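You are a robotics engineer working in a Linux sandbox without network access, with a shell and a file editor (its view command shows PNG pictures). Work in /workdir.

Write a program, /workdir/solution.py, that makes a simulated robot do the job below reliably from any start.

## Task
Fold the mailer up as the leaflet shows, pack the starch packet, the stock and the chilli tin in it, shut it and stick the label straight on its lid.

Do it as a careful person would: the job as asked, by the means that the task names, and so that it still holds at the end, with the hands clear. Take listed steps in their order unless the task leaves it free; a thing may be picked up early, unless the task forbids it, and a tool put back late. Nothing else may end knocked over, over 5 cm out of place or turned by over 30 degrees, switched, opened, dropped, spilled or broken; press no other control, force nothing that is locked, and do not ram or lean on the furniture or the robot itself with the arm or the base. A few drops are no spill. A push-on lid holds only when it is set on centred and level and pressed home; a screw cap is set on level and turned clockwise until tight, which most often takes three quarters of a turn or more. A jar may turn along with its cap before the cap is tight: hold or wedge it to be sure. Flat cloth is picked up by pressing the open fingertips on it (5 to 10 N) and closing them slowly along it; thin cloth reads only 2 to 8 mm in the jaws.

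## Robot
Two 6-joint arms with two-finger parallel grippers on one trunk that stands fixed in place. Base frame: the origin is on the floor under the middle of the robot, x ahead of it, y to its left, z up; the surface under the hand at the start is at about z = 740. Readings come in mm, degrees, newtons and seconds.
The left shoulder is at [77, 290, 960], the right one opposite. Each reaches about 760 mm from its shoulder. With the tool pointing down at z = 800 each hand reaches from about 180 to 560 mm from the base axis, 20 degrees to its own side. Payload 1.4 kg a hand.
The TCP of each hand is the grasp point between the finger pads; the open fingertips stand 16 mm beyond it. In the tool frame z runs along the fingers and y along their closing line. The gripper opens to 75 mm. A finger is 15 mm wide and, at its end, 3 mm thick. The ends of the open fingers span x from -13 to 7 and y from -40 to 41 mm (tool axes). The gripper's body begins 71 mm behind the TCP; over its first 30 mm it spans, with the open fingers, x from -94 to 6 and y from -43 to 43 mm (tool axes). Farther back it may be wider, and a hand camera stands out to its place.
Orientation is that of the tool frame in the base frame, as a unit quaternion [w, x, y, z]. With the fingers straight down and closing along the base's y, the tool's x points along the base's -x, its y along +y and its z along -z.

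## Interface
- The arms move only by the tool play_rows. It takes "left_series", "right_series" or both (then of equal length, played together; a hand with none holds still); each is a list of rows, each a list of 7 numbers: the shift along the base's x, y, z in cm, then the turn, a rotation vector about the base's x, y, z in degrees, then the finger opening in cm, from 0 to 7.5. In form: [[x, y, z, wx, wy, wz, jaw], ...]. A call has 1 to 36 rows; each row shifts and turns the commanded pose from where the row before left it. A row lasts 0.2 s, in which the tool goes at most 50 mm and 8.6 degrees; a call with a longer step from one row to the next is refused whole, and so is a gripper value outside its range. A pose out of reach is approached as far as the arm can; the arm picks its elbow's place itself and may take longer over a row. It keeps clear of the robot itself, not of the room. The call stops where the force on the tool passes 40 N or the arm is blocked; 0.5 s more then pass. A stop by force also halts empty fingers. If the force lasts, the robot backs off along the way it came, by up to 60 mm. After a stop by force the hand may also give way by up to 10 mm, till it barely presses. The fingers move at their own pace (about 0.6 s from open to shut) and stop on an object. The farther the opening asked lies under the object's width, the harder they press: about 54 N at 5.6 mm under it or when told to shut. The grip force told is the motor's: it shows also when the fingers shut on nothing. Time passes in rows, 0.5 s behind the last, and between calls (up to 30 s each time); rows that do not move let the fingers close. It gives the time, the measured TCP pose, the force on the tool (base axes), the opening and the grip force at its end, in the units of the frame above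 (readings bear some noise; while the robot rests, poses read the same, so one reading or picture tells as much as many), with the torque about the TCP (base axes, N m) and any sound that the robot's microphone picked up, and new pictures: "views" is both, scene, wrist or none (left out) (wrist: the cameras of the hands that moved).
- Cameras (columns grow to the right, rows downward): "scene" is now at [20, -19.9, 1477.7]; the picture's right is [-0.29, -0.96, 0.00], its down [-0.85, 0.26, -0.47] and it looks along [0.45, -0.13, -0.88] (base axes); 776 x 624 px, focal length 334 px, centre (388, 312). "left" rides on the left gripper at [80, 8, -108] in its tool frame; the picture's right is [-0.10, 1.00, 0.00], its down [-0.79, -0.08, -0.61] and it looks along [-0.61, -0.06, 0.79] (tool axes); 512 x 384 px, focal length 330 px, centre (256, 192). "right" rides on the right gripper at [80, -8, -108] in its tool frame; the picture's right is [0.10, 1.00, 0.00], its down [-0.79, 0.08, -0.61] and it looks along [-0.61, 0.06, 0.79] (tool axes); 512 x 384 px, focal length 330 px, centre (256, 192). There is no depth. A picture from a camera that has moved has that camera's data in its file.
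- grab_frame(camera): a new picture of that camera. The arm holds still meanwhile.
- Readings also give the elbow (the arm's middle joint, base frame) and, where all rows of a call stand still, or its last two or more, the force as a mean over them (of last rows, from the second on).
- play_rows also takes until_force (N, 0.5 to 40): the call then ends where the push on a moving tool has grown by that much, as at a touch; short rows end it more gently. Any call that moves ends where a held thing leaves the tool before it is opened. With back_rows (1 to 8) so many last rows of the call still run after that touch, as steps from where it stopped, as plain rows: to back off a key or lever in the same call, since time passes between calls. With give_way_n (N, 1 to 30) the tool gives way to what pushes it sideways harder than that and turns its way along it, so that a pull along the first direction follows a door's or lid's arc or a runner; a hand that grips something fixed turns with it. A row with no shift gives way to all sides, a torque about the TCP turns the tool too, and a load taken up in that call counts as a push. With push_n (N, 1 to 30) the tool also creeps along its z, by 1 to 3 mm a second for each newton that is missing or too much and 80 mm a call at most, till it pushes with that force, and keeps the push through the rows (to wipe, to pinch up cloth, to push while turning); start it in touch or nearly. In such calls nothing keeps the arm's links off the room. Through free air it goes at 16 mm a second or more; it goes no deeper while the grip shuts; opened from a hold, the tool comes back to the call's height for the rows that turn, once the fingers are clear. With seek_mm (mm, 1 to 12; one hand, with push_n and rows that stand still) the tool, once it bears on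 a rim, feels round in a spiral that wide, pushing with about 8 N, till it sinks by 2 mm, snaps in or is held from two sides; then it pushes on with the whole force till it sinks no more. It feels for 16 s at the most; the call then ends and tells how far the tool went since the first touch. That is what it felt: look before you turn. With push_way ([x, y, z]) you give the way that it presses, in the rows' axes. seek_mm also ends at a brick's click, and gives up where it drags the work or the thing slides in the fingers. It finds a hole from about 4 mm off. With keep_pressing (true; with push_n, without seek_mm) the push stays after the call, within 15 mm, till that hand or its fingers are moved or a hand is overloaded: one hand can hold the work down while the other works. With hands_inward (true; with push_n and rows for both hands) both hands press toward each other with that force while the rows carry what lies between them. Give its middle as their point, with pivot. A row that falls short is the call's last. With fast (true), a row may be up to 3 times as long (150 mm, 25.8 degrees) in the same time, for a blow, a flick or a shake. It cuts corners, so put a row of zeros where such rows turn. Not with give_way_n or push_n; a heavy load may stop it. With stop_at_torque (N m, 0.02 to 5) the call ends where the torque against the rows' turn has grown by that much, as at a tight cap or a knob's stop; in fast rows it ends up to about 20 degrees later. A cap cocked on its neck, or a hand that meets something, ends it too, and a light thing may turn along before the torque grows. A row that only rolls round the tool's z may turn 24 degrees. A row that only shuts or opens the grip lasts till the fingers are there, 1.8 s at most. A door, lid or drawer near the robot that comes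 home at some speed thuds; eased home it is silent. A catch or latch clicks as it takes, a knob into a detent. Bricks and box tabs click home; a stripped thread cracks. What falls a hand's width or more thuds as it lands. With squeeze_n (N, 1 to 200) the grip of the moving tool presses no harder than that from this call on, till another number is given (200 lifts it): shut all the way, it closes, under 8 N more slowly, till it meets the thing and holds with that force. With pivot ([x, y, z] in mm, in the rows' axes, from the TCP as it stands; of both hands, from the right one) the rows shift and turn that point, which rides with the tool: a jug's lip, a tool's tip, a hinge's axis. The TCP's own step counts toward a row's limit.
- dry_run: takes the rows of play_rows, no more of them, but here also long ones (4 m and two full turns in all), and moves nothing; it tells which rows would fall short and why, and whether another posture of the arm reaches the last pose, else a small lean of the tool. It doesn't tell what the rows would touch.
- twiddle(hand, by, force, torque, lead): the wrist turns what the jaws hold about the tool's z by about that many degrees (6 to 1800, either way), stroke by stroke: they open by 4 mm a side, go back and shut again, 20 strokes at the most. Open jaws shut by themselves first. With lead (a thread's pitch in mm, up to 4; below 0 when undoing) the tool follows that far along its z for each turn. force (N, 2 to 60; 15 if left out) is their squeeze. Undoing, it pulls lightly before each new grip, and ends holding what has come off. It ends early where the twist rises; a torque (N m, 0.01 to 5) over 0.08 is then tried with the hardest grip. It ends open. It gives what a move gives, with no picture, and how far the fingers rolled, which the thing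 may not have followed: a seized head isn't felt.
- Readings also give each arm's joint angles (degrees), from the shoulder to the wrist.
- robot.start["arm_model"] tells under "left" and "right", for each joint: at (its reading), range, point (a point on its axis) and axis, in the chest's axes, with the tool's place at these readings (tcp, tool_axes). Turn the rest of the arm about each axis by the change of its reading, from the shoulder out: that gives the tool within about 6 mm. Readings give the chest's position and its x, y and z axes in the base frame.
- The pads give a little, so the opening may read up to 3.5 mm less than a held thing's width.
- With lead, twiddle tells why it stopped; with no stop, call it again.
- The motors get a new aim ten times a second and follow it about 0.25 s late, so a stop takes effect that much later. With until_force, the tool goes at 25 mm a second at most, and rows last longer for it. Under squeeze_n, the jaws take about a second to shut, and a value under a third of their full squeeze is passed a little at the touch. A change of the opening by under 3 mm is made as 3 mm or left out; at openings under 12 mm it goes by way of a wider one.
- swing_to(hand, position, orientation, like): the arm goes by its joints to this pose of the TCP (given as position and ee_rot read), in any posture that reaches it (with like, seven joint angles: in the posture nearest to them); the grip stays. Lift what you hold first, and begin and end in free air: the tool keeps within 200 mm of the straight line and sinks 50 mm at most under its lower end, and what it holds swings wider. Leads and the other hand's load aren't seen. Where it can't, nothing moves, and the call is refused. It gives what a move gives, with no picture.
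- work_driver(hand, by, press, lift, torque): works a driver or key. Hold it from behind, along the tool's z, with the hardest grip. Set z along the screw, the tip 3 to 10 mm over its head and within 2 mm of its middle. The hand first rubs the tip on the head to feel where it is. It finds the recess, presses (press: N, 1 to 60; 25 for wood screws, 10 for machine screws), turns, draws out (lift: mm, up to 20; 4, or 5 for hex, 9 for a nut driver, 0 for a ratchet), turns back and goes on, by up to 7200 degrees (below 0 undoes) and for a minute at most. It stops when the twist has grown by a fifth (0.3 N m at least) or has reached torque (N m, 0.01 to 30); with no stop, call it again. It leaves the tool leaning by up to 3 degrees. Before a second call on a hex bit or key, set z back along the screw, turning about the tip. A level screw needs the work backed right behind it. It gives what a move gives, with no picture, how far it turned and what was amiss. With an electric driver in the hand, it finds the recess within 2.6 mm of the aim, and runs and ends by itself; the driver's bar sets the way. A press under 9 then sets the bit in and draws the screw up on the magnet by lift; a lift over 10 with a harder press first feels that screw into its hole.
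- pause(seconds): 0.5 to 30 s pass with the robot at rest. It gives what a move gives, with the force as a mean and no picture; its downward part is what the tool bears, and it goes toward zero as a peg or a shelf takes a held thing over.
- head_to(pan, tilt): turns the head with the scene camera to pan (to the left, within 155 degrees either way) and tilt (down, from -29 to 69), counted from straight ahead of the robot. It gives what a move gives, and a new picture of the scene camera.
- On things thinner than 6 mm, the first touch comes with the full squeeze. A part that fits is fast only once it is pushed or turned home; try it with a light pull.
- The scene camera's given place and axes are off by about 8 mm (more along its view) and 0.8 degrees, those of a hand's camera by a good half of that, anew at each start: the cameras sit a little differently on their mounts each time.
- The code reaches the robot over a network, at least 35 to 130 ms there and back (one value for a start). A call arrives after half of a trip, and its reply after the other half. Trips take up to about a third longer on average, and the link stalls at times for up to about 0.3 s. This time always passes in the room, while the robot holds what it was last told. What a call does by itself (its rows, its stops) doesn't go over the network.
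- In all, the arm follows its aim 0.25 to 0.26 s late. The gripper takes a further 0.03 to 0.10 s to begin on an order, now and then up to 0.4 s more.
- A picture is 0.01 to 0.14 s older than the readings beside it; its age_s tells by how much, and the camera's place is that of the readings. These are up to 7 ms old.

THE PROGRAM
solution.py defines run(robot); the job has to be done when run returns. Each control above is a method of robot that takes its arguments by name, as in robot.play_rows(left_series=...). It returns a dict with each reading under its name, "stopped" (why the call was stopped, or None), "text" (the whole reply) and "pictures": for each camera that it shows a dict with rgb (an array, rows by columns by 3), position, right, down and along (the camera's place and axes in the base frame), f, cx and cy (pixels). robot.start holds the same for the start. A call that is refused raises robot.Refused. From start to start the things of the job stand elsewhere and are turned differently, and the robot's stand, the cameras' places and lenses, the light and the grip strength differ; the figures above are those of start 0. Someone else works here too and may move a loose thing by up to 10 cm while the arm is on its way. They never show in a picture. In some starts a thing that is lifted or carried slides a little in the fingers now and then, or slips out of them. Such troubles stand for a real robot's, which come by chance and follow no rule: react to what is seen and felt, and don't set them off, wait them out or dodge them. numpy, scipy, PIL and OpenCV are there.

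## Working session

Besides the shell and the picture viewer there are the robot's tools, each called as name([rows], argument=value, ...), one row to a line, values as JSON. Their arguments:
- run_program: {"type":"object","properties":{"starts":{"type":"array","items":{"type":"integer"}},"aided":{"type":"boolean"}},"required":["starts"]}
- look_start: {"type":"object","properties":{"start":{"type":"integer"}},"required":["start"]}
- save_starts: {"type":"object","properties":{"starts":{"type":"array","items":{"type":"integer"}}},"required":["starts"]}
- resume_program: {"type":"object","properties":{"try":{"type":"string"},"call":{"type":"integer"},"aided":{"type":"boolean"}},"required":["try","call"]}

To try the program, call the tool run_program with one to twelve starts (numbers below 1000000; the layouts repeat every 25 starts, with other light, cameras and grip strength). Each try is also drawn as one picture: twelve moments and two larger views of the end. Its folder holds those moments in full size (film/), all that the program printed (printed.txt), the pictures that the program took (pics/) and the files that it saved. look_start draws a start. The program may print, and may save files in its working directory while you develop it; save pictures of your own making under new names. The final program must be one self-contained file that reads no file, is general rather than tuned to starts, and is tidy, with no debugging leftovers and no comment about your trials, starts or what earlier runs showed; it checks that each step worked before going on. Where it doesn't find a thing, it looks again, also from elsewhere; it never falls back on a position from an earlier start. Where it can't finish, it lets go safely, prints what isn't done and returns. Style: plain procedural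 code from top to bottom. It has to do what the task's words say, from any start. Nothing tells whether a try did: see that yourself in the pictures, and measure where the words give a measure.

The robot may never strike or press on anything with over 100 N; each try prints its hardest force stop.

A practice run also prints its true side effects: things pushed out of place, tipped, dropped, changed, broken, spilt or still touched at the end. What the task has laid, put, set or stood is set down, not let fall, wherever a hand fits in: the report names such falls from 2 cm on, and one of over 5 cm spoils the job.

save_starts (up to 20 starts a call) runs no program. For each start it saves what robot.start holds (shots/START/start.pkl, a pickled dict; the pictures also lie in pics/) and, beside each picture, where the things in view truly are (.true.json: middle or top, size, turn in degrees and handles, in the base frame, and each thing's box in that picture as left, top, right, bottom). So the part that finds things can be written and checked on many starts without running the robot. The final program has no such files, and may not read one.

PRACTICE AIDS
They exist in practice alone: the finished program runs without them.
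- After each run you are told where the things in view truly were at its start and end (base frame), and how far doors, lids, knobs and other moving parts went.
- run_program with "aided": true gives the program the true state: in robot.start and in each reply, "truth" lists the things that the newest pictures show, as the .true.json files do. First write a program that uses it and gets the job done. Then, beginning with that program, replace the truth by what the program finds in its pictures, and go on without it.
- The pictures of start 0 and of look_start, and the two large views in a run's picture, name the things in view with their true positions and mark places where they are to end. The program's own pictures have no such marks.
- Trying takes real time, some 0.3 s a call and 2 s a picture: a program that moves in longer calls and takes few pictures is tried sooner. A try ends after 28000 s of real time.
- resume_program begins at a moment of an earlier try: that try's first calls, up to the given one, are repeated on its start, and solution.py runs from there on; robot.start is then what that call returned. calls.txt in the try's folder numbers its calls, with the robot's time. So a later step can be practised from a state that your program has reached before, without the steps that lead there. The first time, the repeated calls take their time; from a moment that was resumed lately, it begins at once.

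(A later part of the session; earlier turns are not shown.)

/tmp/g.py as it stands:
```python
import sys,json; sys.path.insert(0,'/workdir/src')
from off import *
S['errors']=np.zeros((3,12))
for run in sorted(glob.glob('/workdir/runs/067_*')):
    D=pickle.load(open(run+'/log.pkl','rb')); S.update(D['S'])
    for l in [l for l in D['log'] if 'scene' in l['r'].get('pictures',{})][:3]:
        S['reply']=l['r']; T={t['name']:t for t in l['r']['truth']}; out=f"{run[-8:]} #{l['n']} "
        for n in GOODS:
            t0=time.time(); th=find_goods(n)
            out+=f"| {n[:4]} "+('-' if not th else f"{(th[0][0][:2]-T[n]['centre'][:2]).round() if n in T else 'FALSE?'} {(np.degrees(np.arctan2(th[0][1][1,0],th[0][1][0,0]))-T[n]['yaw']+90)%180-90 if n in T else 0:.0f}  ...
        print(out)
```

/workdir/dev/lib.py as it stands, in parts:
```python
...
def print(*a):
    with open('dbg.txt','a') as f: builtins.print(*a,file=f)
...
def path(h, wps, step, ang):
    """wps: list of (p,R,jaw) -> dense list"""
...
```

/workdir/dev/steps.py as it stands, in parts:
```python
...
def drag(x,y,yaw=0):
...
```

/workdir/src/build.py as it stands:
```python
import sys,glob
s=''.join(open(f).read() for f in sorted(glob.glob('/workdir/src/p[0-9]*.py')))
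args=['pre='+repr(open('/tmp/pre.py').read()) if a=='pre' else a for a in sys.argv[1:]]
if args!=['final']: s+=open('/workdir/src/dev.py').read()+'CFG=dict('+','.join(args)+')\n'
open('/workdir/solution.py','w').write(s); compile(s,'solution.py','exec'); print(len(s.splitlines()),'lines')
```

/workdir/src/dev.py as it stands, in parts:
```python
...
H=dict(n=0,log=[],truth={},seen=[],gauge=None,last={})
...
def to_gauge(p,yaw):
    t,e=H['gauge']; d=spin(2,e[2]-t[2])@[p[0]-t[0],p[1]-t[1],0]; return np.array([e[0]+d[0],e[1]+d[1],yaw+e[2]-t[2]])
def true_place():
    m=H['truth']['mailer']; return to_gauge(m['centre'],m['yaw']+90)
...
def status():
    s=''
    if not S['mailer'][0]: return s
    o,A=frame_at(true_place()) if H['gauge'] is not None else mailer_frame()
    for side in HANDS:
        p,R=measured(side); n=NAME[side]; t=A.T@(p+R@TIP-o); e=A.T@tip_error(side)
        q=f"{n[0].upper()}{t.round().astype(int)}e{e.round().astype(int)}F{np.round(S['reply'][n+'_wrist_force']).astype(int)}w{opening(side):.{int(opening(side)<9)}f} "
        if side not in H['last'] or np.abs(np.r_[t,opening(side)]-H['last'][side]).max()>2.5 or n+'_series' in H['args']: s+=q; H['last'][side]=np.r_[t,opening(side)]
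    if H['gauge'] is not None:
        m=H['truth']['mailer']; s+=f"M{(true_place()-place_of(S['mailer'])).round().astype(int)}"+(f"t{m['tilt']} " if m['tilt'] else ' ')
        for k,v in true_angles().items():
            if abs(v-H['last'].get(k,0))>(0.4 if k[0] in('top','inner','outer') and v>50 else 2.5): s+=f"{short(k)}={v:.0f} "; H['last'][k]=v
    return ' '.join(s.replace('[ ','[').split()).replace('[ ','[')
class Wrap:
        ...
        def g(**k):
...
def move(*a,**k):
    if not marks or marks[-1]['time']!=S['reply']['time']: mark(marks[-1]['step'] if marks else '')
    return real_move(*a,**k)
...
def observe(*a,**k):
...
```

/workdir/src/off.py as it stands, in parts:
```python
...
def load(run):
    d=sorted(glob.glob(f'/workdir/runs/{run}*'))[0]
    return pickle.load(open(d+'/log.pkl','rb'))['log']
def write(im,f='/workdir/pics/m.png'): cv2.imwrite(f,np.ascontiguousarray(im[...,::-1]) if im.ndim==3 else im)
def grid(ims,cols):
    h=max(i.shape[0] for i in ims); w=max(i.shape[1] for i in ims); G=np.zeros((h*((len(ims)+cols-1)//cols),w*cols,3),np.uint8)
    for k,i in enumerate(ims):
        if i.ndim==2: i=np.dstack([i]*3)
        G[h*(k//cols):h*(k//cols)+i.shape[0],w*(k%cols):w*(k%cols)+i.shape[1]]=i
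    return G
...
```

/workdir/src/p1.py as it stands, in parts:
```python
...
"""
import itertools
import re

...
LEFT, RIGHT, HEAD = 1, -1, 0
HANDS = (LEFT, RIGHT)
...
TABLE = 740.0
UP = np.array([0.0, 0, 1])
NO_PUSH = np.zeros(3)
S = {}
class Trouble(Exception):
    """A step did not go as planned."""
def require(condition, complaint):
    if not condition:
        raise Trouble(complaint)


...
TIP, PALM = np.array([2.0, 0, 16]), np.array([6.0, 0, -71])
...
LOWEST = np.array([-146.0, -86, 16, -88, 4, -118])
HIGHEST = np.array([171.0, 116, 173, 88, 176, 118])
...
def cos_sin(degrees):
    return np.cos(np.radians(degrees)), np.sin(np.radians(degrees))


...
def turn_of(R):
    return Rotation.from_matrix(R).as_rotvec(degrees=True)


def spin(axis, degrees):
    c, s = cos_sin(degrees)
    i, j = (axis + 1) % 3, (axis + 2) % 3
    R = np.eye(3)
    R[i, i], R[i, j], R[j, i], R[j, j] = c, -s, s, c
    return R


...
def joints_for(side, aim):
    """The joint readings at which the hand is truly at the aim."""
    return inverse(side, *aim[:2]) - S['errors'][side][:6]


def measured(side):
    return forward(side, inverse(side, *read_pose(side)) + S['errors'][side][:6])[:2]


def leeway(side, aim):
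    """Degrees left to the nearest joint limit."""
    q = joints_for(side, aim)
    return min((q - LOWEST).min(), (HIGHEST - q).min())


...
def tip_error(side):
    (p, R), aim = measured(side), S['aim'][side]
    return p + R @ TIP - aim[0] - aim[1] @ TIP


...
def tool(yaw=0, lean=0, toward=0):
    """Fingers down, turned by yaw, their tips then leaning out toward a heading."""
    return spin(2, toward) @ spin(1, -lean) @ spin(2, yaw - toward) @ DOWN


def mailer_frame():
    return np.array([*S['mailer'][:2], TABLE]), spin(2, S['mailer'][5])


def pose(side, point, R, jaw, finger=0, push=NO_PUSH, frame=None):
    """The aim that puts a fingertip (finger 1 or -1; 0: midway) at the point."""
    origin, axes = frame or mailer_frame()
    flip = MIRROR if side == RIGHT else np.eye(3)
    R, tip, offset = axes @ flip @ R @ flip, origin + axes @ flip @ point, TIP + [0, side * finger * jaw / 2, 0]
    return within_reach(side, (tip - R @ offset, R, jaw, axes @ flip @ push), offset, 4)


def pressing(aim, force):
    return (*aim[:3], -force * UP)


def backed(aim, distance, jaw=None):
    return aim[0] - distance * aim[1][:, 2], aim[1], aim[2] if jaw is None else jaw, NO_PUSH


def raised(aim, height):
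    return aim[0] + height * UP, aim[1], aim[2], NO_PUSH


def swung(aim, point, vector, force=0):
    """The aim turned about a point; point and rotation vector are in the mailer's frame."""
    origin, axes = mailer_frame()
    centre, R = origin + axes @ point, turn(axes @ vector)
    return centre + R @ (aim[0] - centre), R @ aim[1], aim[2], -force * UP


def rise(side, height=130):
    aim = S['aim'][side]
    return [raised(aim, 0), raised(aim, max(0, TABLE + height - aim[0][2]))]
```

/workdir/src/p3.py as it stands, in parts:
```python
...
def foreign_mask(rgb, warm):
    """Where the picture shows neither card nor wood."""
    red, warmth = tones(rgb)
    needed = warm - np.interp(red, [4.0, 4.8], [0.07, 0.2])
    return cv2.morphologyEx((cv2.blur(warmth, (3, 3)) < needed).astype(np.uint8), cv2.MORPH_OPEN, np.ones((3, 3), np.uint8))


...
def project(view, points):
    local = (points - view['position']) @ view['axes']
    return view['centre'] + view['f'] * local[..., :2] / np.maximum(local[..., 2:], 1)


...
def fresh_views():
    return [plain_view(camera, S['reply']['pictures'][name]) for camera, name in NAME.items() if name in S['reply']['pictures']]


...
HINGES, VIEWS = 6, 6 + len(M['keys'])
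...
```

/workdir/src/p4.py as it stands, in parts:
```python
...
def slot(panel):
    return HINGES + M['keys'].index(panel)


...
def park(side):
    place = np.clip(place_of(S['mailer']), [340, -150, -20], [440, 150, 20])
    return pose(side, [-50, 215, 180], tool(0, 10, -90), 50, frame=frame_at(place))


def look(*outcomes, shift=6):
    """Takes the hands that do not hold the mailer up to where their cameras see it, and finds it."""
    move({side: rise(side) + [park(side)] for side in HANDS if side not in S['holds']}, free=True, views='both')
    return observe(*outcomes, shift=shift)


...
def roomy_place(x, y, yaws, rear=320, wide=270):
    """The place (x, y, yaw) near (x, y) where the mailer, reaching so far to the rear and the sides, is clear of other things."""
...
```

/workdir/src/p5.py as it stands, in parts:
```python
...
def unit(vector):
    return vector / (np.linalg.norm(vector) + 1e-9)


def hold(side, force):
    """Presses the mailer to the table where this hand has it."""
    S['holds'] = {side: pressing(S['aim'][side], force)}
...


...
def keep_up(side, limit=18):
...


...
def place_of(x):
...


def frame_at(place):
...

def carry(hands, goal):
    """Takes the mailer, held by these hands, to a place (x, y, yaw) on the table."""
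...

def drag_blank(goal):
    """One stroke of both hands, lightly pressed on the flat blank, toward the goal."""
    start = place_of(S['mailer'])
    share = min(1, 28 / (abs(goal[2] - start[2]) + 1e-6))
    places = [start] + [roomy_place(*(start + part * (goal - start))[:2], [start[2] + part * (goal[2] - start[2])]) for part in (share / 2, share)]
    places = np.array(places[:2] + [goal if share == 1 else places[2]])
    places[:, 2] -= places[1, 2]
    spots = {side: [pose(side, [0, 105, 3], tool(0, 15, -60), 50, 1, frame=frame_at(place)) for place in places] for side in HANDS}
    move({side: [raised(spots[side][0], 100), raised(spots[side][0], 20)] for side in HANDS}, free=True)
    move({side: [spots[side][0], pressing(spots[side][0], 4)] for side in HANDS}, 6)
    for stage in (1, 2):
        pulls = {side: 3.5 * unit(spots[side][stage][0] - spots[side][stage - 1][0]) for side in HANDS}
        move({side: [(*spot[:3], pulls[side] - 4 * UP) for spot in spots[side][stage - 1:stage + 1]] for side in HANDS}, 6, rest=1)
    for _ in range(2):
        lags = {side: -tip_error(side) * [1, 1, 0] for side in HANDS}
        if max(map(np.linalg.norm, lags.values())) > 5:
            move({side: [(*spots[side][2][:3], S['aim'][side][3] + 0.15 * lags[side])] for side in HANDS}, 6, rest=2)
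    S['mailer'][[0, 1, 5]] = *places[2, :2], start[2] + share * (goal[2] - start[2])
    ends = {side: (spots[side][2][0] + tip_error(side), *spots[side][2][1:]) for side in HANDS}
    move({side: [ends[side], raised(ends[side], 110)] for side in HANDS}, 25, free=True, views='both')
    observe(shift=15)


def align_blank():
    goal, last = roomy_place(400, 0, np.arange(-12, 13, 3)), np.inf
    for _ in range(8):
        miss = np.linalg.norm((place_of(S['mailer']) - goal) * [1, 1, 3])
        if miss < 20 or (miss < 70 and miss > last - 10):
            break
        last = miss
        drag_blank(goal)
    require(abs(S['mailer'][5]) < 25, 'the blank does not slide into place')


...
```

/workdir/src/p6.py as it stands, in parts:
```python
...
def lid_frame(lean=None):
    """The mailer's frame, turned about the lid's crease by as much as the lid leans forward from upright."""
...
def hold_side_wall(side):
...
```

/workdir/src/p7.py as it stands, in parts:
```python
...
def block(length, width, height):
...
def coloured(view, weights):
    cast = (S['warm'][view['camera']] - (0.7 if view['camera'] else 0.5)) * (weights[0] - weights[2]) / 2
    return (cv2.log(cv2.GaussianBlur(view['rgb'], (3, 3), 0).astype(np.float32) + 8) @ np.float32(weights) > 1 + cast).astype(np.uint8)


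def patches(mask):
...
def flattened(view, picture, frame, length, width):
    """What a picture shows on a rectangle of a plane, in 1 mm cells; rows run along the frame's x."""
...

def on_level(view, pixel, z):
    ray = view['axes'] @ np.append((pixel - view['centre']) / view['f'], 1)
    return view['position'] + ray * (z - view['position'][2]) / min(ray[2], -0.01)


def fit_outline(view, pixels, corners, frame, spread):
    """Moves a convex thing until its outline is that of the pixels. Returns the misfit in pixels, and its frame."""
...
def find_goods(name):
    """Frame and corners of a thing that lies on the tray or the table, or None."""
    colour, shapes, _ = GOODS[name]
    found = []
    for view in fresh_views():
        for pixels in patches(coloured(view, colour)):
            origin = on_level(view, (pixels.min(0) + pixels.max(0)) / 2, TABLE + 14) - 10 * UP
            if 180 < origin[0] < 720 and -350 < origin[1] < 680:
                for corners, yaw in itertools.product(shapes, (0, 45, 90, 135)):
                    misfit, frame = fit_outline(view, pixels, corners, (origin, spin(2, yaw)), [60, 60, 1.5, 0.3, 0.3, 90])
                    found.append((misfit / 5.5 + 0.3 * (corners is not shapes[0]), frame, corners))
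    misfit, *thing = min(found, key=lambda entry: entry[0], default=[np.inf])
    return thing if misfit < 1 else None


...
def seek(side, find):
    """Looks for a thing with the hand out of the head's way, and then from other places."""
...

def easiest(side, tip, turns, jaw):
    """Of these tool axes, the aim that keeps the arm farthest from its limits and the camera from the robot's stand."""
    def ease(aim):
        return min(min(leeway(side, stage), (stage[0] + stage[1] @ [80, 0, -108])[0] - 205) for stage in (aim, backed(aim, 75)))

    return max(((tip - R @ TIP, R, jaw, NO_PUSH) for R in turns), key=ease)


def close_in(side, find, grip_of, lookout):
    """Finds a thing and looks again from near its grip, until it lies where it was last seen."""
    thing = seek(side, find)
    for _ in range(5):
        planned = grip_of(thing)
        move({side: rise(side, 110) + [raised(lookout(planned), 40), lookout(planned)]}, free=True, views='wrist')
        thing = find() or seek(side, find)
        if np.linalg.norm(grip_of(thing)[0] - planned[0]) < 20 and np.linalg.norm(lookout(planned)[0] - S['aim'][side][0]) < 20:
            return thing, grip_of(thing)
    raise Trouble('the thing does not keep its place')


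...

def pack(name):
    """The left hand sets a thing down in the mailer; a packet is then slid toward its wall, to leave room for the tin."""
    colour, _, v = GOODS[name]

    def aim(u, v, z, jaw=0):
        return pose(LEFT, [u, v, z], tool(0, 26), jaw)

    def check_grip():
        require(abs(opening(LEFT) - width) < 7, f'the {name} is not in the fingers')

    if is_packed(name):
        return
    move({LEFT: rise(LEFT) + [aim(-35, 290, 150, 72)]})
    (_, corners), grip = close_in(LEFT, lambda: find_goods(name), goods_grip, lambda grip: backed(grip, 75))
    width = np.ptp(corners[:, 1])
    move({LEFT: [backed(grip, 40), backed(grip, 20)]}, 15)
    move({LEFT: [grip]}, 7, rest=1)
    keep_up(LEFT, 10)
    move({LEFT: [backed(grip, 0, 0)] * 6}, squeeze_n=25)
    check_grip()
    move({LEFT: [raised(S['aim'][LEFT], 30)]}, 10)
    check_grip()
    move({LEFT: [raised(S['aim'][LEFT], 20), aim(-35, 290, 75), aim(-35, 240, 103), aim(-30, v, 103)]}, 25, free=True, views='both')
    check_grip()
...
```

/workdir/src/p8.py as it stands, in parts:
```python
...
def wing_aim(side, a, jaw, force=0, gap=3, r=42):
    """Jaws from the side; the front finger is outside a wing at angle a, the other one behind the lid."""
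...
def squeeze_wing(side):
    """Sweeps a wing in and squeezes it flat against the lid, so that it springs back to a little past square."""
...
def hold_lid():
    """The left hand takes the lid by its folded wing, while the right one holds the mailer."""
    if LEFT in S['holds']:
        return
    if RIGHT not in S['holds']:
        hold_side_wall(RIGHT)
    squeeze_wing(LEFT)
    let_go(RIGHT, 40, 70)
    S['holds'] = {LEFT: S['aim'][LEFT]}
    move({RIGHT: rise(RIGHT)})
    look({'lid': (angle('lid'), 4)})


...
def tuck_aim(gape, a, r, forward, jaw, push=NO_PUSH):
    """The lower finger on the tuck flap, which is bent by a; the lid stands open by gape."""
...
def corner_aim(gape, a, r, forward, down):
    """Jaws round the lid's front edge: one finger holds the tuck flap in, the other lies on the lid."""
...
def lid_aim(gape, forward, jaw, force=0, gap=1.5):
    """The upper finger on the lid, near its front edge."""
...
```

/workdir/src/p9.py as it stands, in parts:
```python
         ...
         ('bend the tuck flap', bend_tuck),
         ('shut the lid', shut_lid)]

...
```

```bash
cd /workdir && python3 - <<'E'
def sub(f,a,b,n=1):
    s=open(f).read(); assert s.count(a)==n,(f,a,s.count(a)); open(f,'w').write(s.replace(a,b))
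f='src/p7.py'
sub(f,"(0.7 if view['camera'] else 0.5)","0.42")
sub(f,'''def on_level(view, pixel, z):
    ray = view['axes'] @ np.append((pixel - view['centre']) / view['f'], 1)
    return view['position'] + ray * (z - view['position'][2]) / min(ray[2], -0.01)
''','''def footprint(view, pixels, z):
    """Middle, heading of the longer side, length and width of the rectangle round these pixels, taken to lie at height z."""
    rays = np.c_[(pixels - view['centre']) / view['f'], np.ones(len(pixels))] @ view['axes'].T
    points = view['position'] + rays * (z - view['position'][2]) / np.minimum(rays[:, 2:], -0.01)
    middle, size, heading = cv2.minAreaRect(points[:, :2].astype(np.float32))
    return np.array([*middle, z]), (heading + 90 * (size[0] > size[1])) % 180 - 90, max(size), min(size)
''')
sub(f,'''            origin = on_level(view, (pixels.min(0) + pixels.max(0)) / 2, TABLE + 14) - 10 * UP
            if 180 < origin[0] < 720 and -350 < origin[1] < 680:
                for corners, yaw in itertools.product(shapes, (0, 45, 90, 135)):
                    misfit, frame = fit_outline(view, pixels, corners, (origin, spin(2, yaw)), [60, 60, 1.5, 0.3, 0.3, 90])
''','''            middle, heading, _, _ = footprint(view, pixels, TABLE + 18)
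            if 180 < middle[0] < 720 and -350 < middle[1] < 680:
                for corners in shapes:
                    misfit, frame = fit_outline(view, pixels, corners, (middle - 14 * UP, spin(2, heading)), [60, 60, 1.5, 0.3, 0.3, 30 if view['camera'] else 0.3])
''')
sub(f,"""        if np.linalg.norm(grip_of(thing)[0] - planned[0]) < 20 and np.linalg.norm(lookout(planned)[0] - S['aim'][side][0]) < 20:
            return thing, grip_of(thing)
""","""        near, aim = lookout(grip_of(thing)), S['aim'][side]
        if np.linalg.norm(near[0] - aim[0]) < 25 and np.linalg.norm(turn_of(near[1] @ aim[1].T)) < 20:
            return thing, grip_of(thing)
""")
sub('src/p1.py',"import itertools\n","")
E
python3 /tmp/g.py | grep '#2'; grep -h gauge runs/067_*/dbg.txt | cut -c1-40
```

```text
7_start0 #2 | star [-1.  2.] -0 w52 0.0s| stoc [-2.  2.] 3 w50 0.0s| chil [2. 2.] -49 w54 0.0s
_start12 #2 | star [-25.   4.] 2 w52 0.0s| stoc [-28.   5.] 13 w50 0.0s| chil [-23.   5.] -51 w54 0.0s
_start14 #2 | star [ 1. -5.] 5 w52 0.0s| stoc [ 2. -5.] 5 w50 0.0s| chil [ 5. -2.] 8 w54 0.0s
_start17 #2 | star [-9.  4.] 3 w52 0.0s| stoc [-11.   3.] 14 w50 0.0s| chil [-8.  5.] -27 w54 0.0s
_start21 #2 | star [-9.  5.] 4 w52 0.0s| stoc [-11.   6.] 15 w50 0.0s| chil [-7.  7.] 7 w54 0.0s
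7_start3 #2 | star [-1. -6.] 1 w52 0.0s| stoc [-3. -8.] 1 w50 0.0s| chil [ 0. -3.] -26 w54 0.0s
7_start5 #2 | star [-11.  15.] 1 w52 0.0s| stoc [-11.  18.] 3 w50 0.0s| chil [-7. 14.] -16 w54 0.0s
7_start9 #2 | star [-12.   2.] 15 w52 0.0s| stoc [-10.   3.] 16 w50 0.0s| chil [-5.  2.] -17 w54 0.0s
   gauge [-1.2 -1.2 -0.1] [-1.  -0.4  1.
   gauge [-15.9   5.3   1.3] [-0.6  0.1 
   gauge [ 0.2 -4.3  0.2] [-0.5 -0.8  1.
   gauge [-4.9  1.8  1.1] [-0.6 -0.4  0.
   gauge [-4.8  3.6  0.4] [-1.4 -0.5  1.
   gauge [-7.5 -7.5 -0.4] [ 0.5 -0.4  1.
   gauge [ 4.  14.5  1.6] [-1.8 -0.2  0.
   gauge [-1.8  1.2  0.7] [-1.3 -0.6  1.
```

```bash
cd /workdir && cat >> src/p8.py <<'E'


# ---------------------------------------------------------------- label

LABEL = block(95, 66, 0)
LID_TOP = 76.0


def white(view):
    """Where the picture is bright and neither card nor wood."""
    foreign, blue = foreign_mask(view['rgb'], S['warm'][view['camera']]), view['rgb'][..., 2]
    return foreign * (blue > 0.7 * np.median(blue[foreign == 0])).astype(np.uint8)


def find_label(middle=(400, -400, TABLE + 75), extent=(440, 520)):
    """Middle and heading of a white rectangle of the label's size on a level area, or None."""
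    for view in fresh_views()[::-1]:
        sheet = flattened(view, 255 * white(view), (middle, np.eye(3)), *extent) > 127
        sheet = cv2.morphologyEx(sheet.astype(np.uint8), cv2.MORPH_CLOSE, np.ones((5, 5), np.uint8))
        sheet = cv2.morphologyEx(cv2.fillPoly(sheet, patches(sheet), 1), cv2.MORPH_OPEN, cv2.getStructuringElement(cv2.MORPH_ELLIPSE, (15, 15)))
        for cells in patches(sheet):
            points = middle + np.c_[cells[:, ::-1] - np.subtract(extent, 1) / 2, np.zeros(len(cells))]
            centre, heading, length, width = footprint(view, project(view, points), middle[2])
            if abs(length - 94) < 9 and abs(width - 65) < 7 and cv2.contourArea(cells) > 0.8 * length * width:
                scale = np.clip((95 + 66) / (length + width + 2), 0.97, 1.03) if view['camera'] else 1
                return view['position'] + scale * (centre - view['position']), heading
    return None


def take_label():
    """Pinches the end that stands out of the feeder, and peels the label off."""
    def aim(label, along, up, lean, jaw):
        R = spin(2, label[1]) @ tool(-90, lean)
        return label[0] + spin(2, label[1]) @ [along, 0, up] - R @ TIP, R, jaw, NO_PUSH

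    label = close_in(RIGHT, find_label, lambda label: aim(label, -60, 55, 25, 72))
    lean = next((lean for lean in range(55, 25, -5) if leeway(RIGHT, aim(label, -55, 10, lean, 0)) > 4), 25)
    move({RIGHT: [aim(label, -72, 28, lean, 34)]}, 15, free=True)
    move({RIGHT: [aim(label, -37, 3, lean, 34)]}, 8, rest=1)
    keep_up(RIGHT, 9)
    move({RIGHT: [aim(label, -37, 3, lean, jaw) for jaw in (24, 14, 0, 0, 0, 0)]}, squeeze_n=200)
    move({RIGHT: [aim(label, -41, 20, lean, 0), aim(label, -45, 50, lean, 0), aim(label, -45, 110, lean, 0)]}, 7)


def held_label():
    """Frame of the label in the right hand, as the left hand's camera sees it, or None."""
    view, (p, R) = fresh_views()[1], measured(RIGHT)
    axes = R @ np.array([[0, 0, 1], [1, 0, 0], [0, 1, 0]]).T @ spin(1, 4)
    expected = p + R @ TIP + 38 * axes[:, 0], axes
    fits = [fit_outline(view, pixels, LABEL, expected, [6, 6, 4, 2, 6, 12]) for pixels in patches(white(view))]
    misfit, frame = min(fits, key=lambda fit: fit[0], default=(np.inf, None))
    return frame if misfit < 4 else None


def stick_label():
    """The right hand lays the label's far end on the lid and lowers the rest; the left one holds it, then presses it down all over."""
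    def hover(lean):
        return pose(RIGHT, [-19, 15, 160], tool(90, lean), 0)

    def layer(slope):
        c, s = cos_sin(slope)
        return origin + axes @ [49 - length * c, -15 + offset, LID_TOP - 3 + length * s] - R @ TIP, R, 0, NO_PUSH

    def presser(u, z, R, jaw, force=0):
        return pose(LEFT, [u, -15, LID_TOP + z], R, jaw, 0, -force * UP)

    lean = next((lean for lean in (60, 55, 50) if leeway(RIGHT, pose(RIGHT, [-50, 15, 84], tool(90, lean), 0)) > 6), 45)
    move({RIGHT: [pose(RIGHT, [-20, 220, 190], tool(90, 45), 0), hover(lean)], LEFT: [pose(LEFT, [35, 75, 200], tool(-90, 3, -90), 74)]}, 25, free=True, views='both')
    observe()
    label = held_label()
    require(label, 'the label is not in the fingers')
    (origin, axes), (p, R) = mailer_frame(), measured(RIGHT)
    skew = spin(2, -np.degrees(np.arctan2(*(axes.T @ label[1][:, 0])[1::-1])))
    span = axes.T @ skew @ (label[0] + 47.5 * label[1][:, 0] - p - R @ TIP)
    R, length, offset, slope = skew @ R, np.clip(np.hypot(span[0], span[2]), 78, 91), -span[1], np.degrees(np.arctan2(-span[2], span[0]))
    move({RIGHT: [raised(layer(slope), 14)]}, 12, free=True)
    move({RIGHT: [layer(a) for a in (slope, slope, 26, 16, 10, 6)]}, 5, rest=1)
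    sideways = tool(-90, 25, -90)
    move({LEFT: [presser(28, 55, sideways, 24), presser(28, 20, sideways, 24)]}, 20, free=True)
    move({LEFT: [presser(28, 0, sideways, 24), presser(28, 0, sideways, 24, 7)]}, 5, rest=1)
    laid = layer(6)
    move({RIGHT: [(laid[0] + jaw / 2 * R[:, 1] * np.sign(R[2, 1]) - back * axes[:, 0], R, jaw, NO_PUSH)
                  for jaw, back in ((6, 0), (14, 0), (16, 0), (16, 0), (16, 12), (16, 40))]}, 4)
    move({RIGHT: rise(RIGHT, 160) + [park(RIGHT)], LEFT: [presser(28, 0, sideways, 24, 7)]})
    move({LEFT: [presser(28, 0, sideways, 24), presser(28, 25, sideways, 24), presser(20, 25, tool(0, 5), 48)]}, 15, free=True)
    for u in (8, -15, -38, 40):
        move({LEFT: [presser(u, z, tool(0, 5), 48, force) for z, force in ((16, 0), (0, 0), (0, 8), (0, 8), (0, 0), (16, 0))]}, 8)
    look()
    label = find_label(mailer_frame()[0] + LID_TOP * UP, (170, 260))
    require(label and abs(label[1] - S['mailer'][5]) < 7, 'the label does not lie straight on the lid')
E
python3 - <<'E'
def sub(f,a,b,n=1):
    s=open(f).read(); assert s.count(a)==n,(f,a,s.count(a)); open(f,'w').write(s.replace(a,b))
f='src/p7.py'
s=open(f).read()
i=s.index("def easiest"); j=s.index("def pack(")
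s=s[:i]+'''def close_in(side, find, lookout):
    """Finds a thing and looks again from its lookout, until it lies where it was last seen."""
    thing = seek(side, find)
    for _ in range(5):
        aim = lookout(thing)
        move({side: rise(side, 110) + [raised(aim, 40), aim]}, free=True, views='wrist')
        thing = find()
        if not thing:
            thing = seek(side, find)
        elif np.linalg.norm(lookout(thing)[0] - aim[0]) < 25 and np.linalg.norm(turn_of(lookout(thing)[1] @ aim[1].T)) < 20:
            return thing
    raise Trouble('the thing does not keep its place')


def goods_grip(thing):
    """Of the grips across a thing, the nearest that keeps the arm off its limits and the camera off the robot's stand."""
    def ease(aim):
        room = min(min(leeway(LEFT, stage), (stage[0] + stage[1] @ [80, 0, -108])[0] - 205) for stage in (aim, backed(aim, 75)))
        return min(room, 12) - np.linalg.norm(turn_of(aim[1] @ S['aim'][LEFT][1].T)) / 100

    (origin, axes), corners = thing
    turns = (axes, spin(2, 180) @ axes) if len(corners) == 8 else [spin(2, heading) for heading in range(-90, 91, 30)]
    return max((([*origin[:2], TABLE + 8] - R @ tool(0, 26) @ TIP, R @ tool(0, 26), 72, NO_PUSH) for R in turns), key=ease)


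'''+s[j:]
open(f,'w').write(s)
sub(f,"""    (_, corners), grip = close_in(LEFT, lambda: find_goods(name), goods_grip, lambda grip: backed(grip, 75))
    width = np.ptp(corners[:, 1])
""","""    thing = close_in(LEFT, lambda: find_goods(name), lambda thing: backed(goods_grip(thing), 75))
    grip, corners, width = goods_grip(thing), thing[1], np.ptp(thing[1][:, 1])
""")
sub('src/p9.py',"('shut the lid', shut_lid)]","""('shut the lid', shut_lid),
         ('take the label', take_label),
         ('stick the label on', stick_label)]""")
# dev: show goods and label truth
sub('src/dev.py',"    return ' '.join(s.replace","""        for n in ('starch packet','stock','chilli tin','label'):
            if n in H['seen']:
                t=H['truth'][n]; g=to_gauge(t['centre'],t['yaw']+90); c=np.r_[A.T@(np.r_[g[:2],t['centre'][2]]-o),g[2]-true_place()[2],t['tilt']]
                w=np.r_[t['centre'],t['yaw'],t['tilt']]
                if np.abs(w-H['last'].setdefault(n,w)).max()>2: s+=f"{n[:3]}{c.round().astype(int)} "; H['last'][n]=w
    return ' '.join(s.replace""")
E
cat > /tmp/g3.py <<'E'
import sys,json; sys.path.insert(0,'/workdir/src')
from off import *
for run in sorted(glob.glob('/workdir/runs/067_*')):
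    D=pickle.load(open(run+'/log.pkl','rb')); S.update(D['S'])
    for l in [l for l in D['log'] if 'scene' in l['r'].get('pictures',{})][:2]:
        S['reply']=l['r']; T={t['name']:t for t in l['r']['truth']}; th=find_label()
        print(run[-8:],l['n'],'label' in T,th and ((th[0]-T['label']['centre']).round() if 'label' in T else th[0],round(th[1]-T.get('label',{'yaw':0})['yaw']-90)))
S['errors']=np.zeros((3,12))
for cy in (-60,0,30):
  for yaw in (-5,0,5):
    S['mailer'][[0,1,5]]=368,cy,yaw; print(cy,yaw,[int(leeway(RIGHT,pose(RIGHT,[-50,15,84],tool(90,l),0))) for l in (45,50,55,60)],[int(leeway(RIGHT,pose(RIGHT,[-19,15,160],tool(90,l),0))) for l in (45,50,55,60)])
E
python3 /tmp/g3.py
```

```text
7_start0 2 True None
7_start0 9 True None
_start12 2 True (array([-7.,  3.,  0.]), 2)
_start12 9 True None
_start14 2 True None
_start14 9 True None
_start17 2 True None
_start17 9 True None
_start21 2 True None
_start21 9 True None
7_start3 2 True None
7_start3 9 True None
7_start5 2 True None
7_start5 9 True None
7_start9 2 True None
7_start9 9 True (array([-4.,  8.,  7.]), 1)
-60 -5 [-25, -25, -25, -24] [-18, -18, -17, -15]
-60 0 [-16, -16, -15, -13] [-10, -9, -8, -6]
-60 5 [-7, -7, -6, -4] [-2, -1, 0, 1]
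0 -5 [-33, -33, -33, -33] [-26, -26, -25, -23]
0 0 [-24, -24, -23, -22] [-18, -17, -16, -14]
0 5 [-16, -15, -14, -12] [-10, -9, -8, -6]
30 -5 [-36, -36, -37, -36] [-30, -29, -29, -27]
30 0 [-27, -27, -26, -25] [-21, -21, -19, -17]
30 5 [-19, -18, -17, -15] [-14, -13, -11, -9]
```

```bash
cd /workdir && head -8 runs/054_start2/dbg.txt | cut -c1-220; cat > /tmp/k.py <<'E'
import sys,json; sys.path.insert(0,'/workdir/src')
from off import *
S['errors']=np.zeros((3,12)); S['mailer']=np.zeros(VIEWS); S['mailer'][slot('back')]=90; S['mailer'][slot('lid')]=-8
wr=within_reach
def within_reach(side,aim,*a): return aim
def keyposes():
    held=pose(LEFT,[58.5,64,138],tool(90,60,-90),0,frame=lid_frame())
    def tk(a): c,s=cos_sin(a); return pose(RIGHT,[61.5-28*s,55,194.5+28*c],spin(1,-a)@tool(-90,45,-90),0,frame=lid_frame())
    return dict(Lwing=(LEFT,[wing_aim(LEFT,0,60,0,24),backed(wing_aim(LEFT,0,60,0,24),120),held,swung(held,[61.5,0,74.5],[0,-53,0]),backed(swung(held,[61.5,0,74.5],[0,-53,0]),100)]),
      Rwing=(RIGHT,[wing_aim(RIGHT,0,60,0,24),backed(wing_aim(RIGHT,0,60,0,24),120),wing_aim(RIGHT,165,22)]),
      tuck=(RIGHT,[tk(0),tk(40),tk(86)]),corner=(RIGHT,[tuck_aim(45,45,44,10,70),corner_aim(45,128,42,22,2),corner_aim(20,115,33,38,3),lid_aim(0,-8,72)]),
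      lay=(RIGHT,[pose(RIGHT,[-50,15,84],tool(90,55),0),pose(RIGHT,[-19,15,160],tool(90,55),0),pose(RIGHT,[-80,15,90],tool(90,55),0)]),
      press=(LEFT,[pose(LEFT,[28,-15,76],tool(-90,25,-90),24),pose(LEFT,[35,75,200],tool(-90,3,-90),74),pose(LEFT,[40,-15,76],tool(0,5),24)]),
      pack=(LEFT,[pose(LEFT,[0,-45,6],tool(0,26),0),pose(LEFT,[0,-45,103],tool(0,26),0)]))
def lw(side,aims):
    Q=np.array([joints_for(side,a) for a in aims]); m=np.minimum(Q-LOWEST,HIGHEST-Q).min(0); return f'{m.min():4.0f}(j{m.argmin()+1})'
if __name__=='__main__':
  for cx in (368,400):
   for cy in (0,-60,-120):
    for yaw in (0,12,24):
        S['mailer'][[0,1,5]]=cx,cy,yaw; print(f'{cx} {cy:4d} {yaw:3d}',*[f'{k}{lw(*v)}' for k,v in keyposes().items()])
E
python3 /tmp/k.py
```

```text
[ 49.   12.9 151.2 -37.1 123.8 112.8] [ 51.3  24.6 154.8 -51.4 125.7 114.5]
#212 hover L[-40 210 191]e[0 0 1]F[-2 1 0]w50 R[-18 -17 161]e[1 1 1]F[ 0 -1 3]w0 M[397 -11 741]-81,0 LLW=103 L=92 RLW=91? TF=88
     [ 10.3 -17.8 137. ] -80.0 38 [66.0, 95.0, 0.0] [847.0, 906.0]
=== hover: call 212 t=581.4
#213 touch L[-40 210 191]e[0 0 1]F[-1 0 -1]w50 R[-21 -20 121]e[-2 -2 -1]F[0 1 1]w0 M[397 -11 741]-81,0 LLW=103 L=92 RLW=91? TF=88
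     [ 10.  -19.8 101. ] -80.0 32 [66.0, 95.0, 0.0] [816.0, 867.0]
#214 16 L[-40 210 191]e[0 0 1]F[-2 0 1]w50 R[-32 -20 95]e[-1 -2 -1]F[1 0 1]w0 M[397 -11 741]-81,0 LLW=103 L=92 RLW=91? TF=88
     [  4.9 -20.   88. ] -80.0 12 [66.0, 95.0, 0.0] [815.0, 840.0]
368    0   0 Lwing -11(j4) Rwing -11(j4) tuck  15(j3) corner  25(j3) lay -32(j6) press   7(j4) pack  46(j4)
368    0  12 Lwing -10(j6) Rwing -30(j4) tuck   4(j4) corner  24(j3) lay  -8(j6) press  10(j4) pack  38(j4)
368    0  24 Lwing -29(j6) Rwing -24(j4) tuck   4(j4) corner  26(j3) lay   6(j3) press  12(j4) pack  30(j4)
368  -60   0 Lwing  -5(j6) Rwing -36(j4) tuck   8(j3) corner  15(j3) lay -25(j6) press   4(j4) pack  35(j4)
368  -60  12 Lwing -25(j6) Rwing -32(j4) tuck   4(j4) corner  16(j3) lay  -0(j3) press   4(j4) pack  26(j4)
368  -60  24 Lwing -41(j6) Rwing -33(j4) tuck   4(j4) corner  21(j3) lay  -4(j3) press   5(j4) pack  15(j4)
368 -120   0 Lwing -18(j6) Rwing -38(j4) tuck   4(j4) corner   8(j3) lay -13(j6) press   5(j4) pack  15(j3)
368 -120  12 Lwing -35(j6) Rwing -35(j4) tuck   4(j4) corner  12(j3) lay -11(j3) press   4(j4) pack  12(j3)
368 -120  24 Lwing -49(j6) Rwing -42(j4) tuck   2(j6) corner  14(j6) lay -10(j3) press   4(j4) pack -46(j4)
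400    0   0 Lwing -28(j4) Rwing -28(j4) tuck  11(j4) corner  30(j3) lay -23(j6) press   4(j4) pack  44(j4)
400    0  12 Lwing  -9(j6) Rwing -24(j4) tuck   5(j4) corner  29(j3) lay  -1(j6) press   5(j4) pack  36(j4)
400    0  24 Lwing -28(j6) Rwing -20(j4) tuck   6(j4) corner  32(j4) lay  10(j3) press   8(j4) pack  28(j4)
400  -60   0 Lwing  -5(j4) Rwing -34(j4) tuck   6(j4) corner  21(j3) lay -15(j6) press   4(j4) pack  32(j4)
400  -60  12 Lwing -23(j6) Rwing -28(j4) tuck   5(j4) corner  22(j3) lay   4(j3) press   4(j4) pack  21(j4)
400  -60  24 Lwing -39(j6) Rwing -32(j4) tuck   5(j4) corner  26(j6) lay   2(j3) press   4(j4) pack  11(j4)
400 -120   0 Lwing -15(j6) Rwing -34(j4) tuck   4(j4) corner  14(j3) lay  -4(j6) press   7(j4) pack  12(j3)
400 -120  12 Lwing -33(j6) Rwing -32(j4) tuck   4(j4) corner  18(j3) lay  -5(j3) press   6(j4) pack  12(j3)
400 -120  24 Lwing -47(j6) Rwing -40(j4) tuck   1(j6) corner  12(j6) lay  -3(j3) press   4(j4) pack -32(j4)
```

```bash
cd /workdir && cat > /tmp/g4.py <<'E'
import sys,json; sys.path.insert(0,'/workdir/src')
from off import *
ims=[]
for run in sorted(glob.glob('/workdir/runs/067_*')):
    D=pickle.load(open(run+'/log.pkl','rb')); S.update(D['S'])
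    l=[l for l in D['log'] if 'scene' in l['r'].get('pictures',{})][0]; S['reply']=l['r']; v=fresh_views()[0]; T={t['name']:t for t in l['r']['truth']}
    fr=(np.array(T['label']['centre'],float),np.eye(3))
    ims+=[flattened(v,p,fr,220,220)[::-1,::-1] for p in (v['rgb'],255*white(v))]
write(grid(ims,6))
E
python3 /tmp/g4.py
```

```text
(no output)
```

View /workdir/pics/m.png

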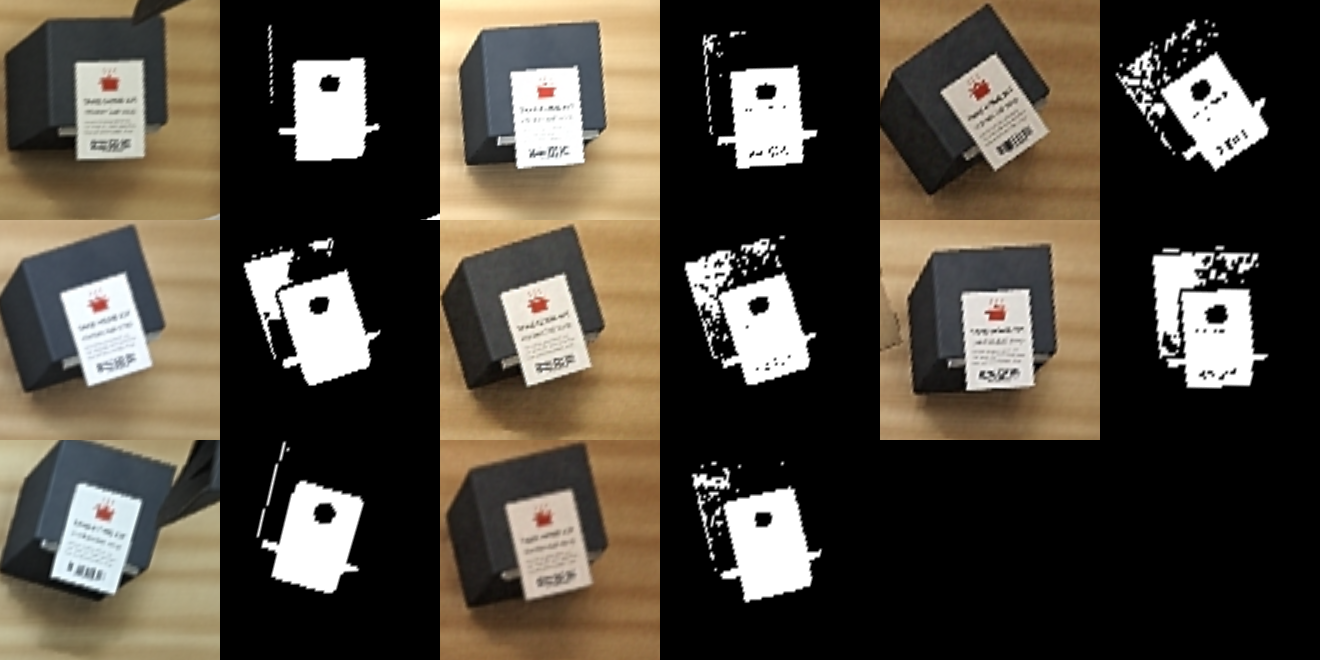

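```bash
cd /workdir && python3 - <<'E'
def sub(f,a,b,n=1):
    s=open(f).read(); assert s.count(a)==n,(f,a,s.count(a)); open(f,'w').write(s.replace(a,b))
f='src/p8.py'
sub(f,"""    return foreign * (blue > 0.7 * np.median(blue[foreign == 0])).astype(np.uint8)
""","""    brightest = cv2.dilate(cv2.blur(blue, (3, 3)), np.ones((21, 21), np.uint8))
    return foreign * (blue > np.maximum(0.75 * np.median(blue[foreign == 0]), 0.64 * brightest)).astype(np.uint8)
""")
sub(f,"def take_label():",'''def turn_mailer():
    """Turns the shut mailer to the left, where the right wrist can lay the label along it."""
    goal = roomy_place(400, -5, [22], rear=65, wide=116)
    for _ in range(5):
        start = place_of(S['mailer'])
        if (np.abs(start - goal) < [18, 25, 5]).all():
            return
        drag(np.array([start, (start + goal) / 2, goal]), [0, 92, LID_TOP + 1])
    raise Trouble('the mailer does not slide into place')


def take_label():''')
sub('src/p9.py',"         ('take the label'","         ('turn the mailer', turn_mailer),\n         ('take the label'")
f='src/p5.py'
s=open(f).read()
i=s.index("def drag_blank"); j=s.index("def align_blank")
s=s[:i]+'''def drag(places, point):
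    """One stroke of both hands, lightly pressed on the mailer, that takes it through three places."""
    spots = {side: [pose(side, point, tool(0, 15, -60), 50, 1, frame=frame_at(place - [0, 0, places[1, 2]])) for place in places] for side in HANDS}
    move({side: [raised(spots[side][0], 100), raised(spots[side][0], 20)] for side in HANDS}, free=True)
    move({side: [spots[side][0], pressing(spots[side][0], 4)] for side in HANDS}, 6)
    for stage in (1, 2):
        pulls = {side: 3.5 * unit(spots[side][stage][0] - spots[side][stage - 1][0]) for side in HANDS}
        move({side: [(*spot[:3], pulls[side] - 4 * UP) for spot in spots[side][stage - 1:stage + 1]] for side in HANDS}, 6, rest=1)
    for _ in range(2):
        lags = {side: -tip_error(side) * [1, 1, 0] for side in HANDS}
        if max(map(np.linalg.norm, lags.values())) > 5:
            move({side: [(*spots[side][2][:3], S['aim'][side][3] + 0.15 * lags[side])] for side in HANDS}, 6, rest=2)
    S['mailer'][[0, 1, 5]] = places[2]
    ends = {side: (spots[side][2][0] + tip_error(side), *spots[side][2][1:]) for side in HANDS}
    move({side: [ends[side], raised(ends[side], 110)] for side in HANDS}, 25, free=True, views='both')
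    observe(shift=15)


def drag_blank(goal):
    """A stroke toward the goal that keeps the flat blank clear of other things."""
    start = place_of(S['mailer'])
    share = min(1, 28 / (abs(goal[2] - start[2]) + 1e-6))
    middle, end = (roomy_place(*(start + part * (goal - start))[:2], [start[2] + part * (goal[2] - start[2])]) for part in (share / 2, share))
    drag(np.array([start, middle, goal if share == 1 else end]), [0, 105, 3])


'''+s[j:]
open(f,'w').write(s)
f='src/p8.py'
sub(f,"""        hold_side_wall(RIGHT)
    squeeze_wing(LEFT)
""","""        hold_side_wall(RIGHT)
    carry([RIGHT], roomy_place(368, 0, [0], rear=65, wide=116))
    hold(RIGHT, 12)
    look()
    squeeze_wing(LEFT)
""")
E
python3 /tmp/g3.py | head -16; python3 src/build.py "first='pack the starch packet'" "pics=('pack','stick_label','take_label')"
```

```text
7_start0 2 True (array([ 0., -0.,  0.]), 0)
7_start0 9 True None
_start12 2 True (array([-8.,  3.,  0.]), 1)
_start12 9 True None
_start14 2 True (array([-2., -5.,  0.]), -1)
_start14 9 True (array([-2., -5.,  0.]), -1)
_start17 2 True (array([0., 3., 0.]), 0)
_start17 9 True (array([0., 3., 0.]), 0)
_start21 2 True (array([-0.,  4.,  0.]), 0)
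_start21 9 True None
7_start3 2 True (array([-9., -8.,  0.]), -1)
7_start3 9 True (array([-9., -8.,  0.]), -1)
7_start5 2 True (array([12., 13.,  0.]), 2)
7_start5 9 True (array([12., 13.,  0.]), 2)
7_start9 2 True (array([5., 1., 0.]), 0)
7_start9 9 True (array([-2.,  6.,  5.]), 1)
1575 lines
```

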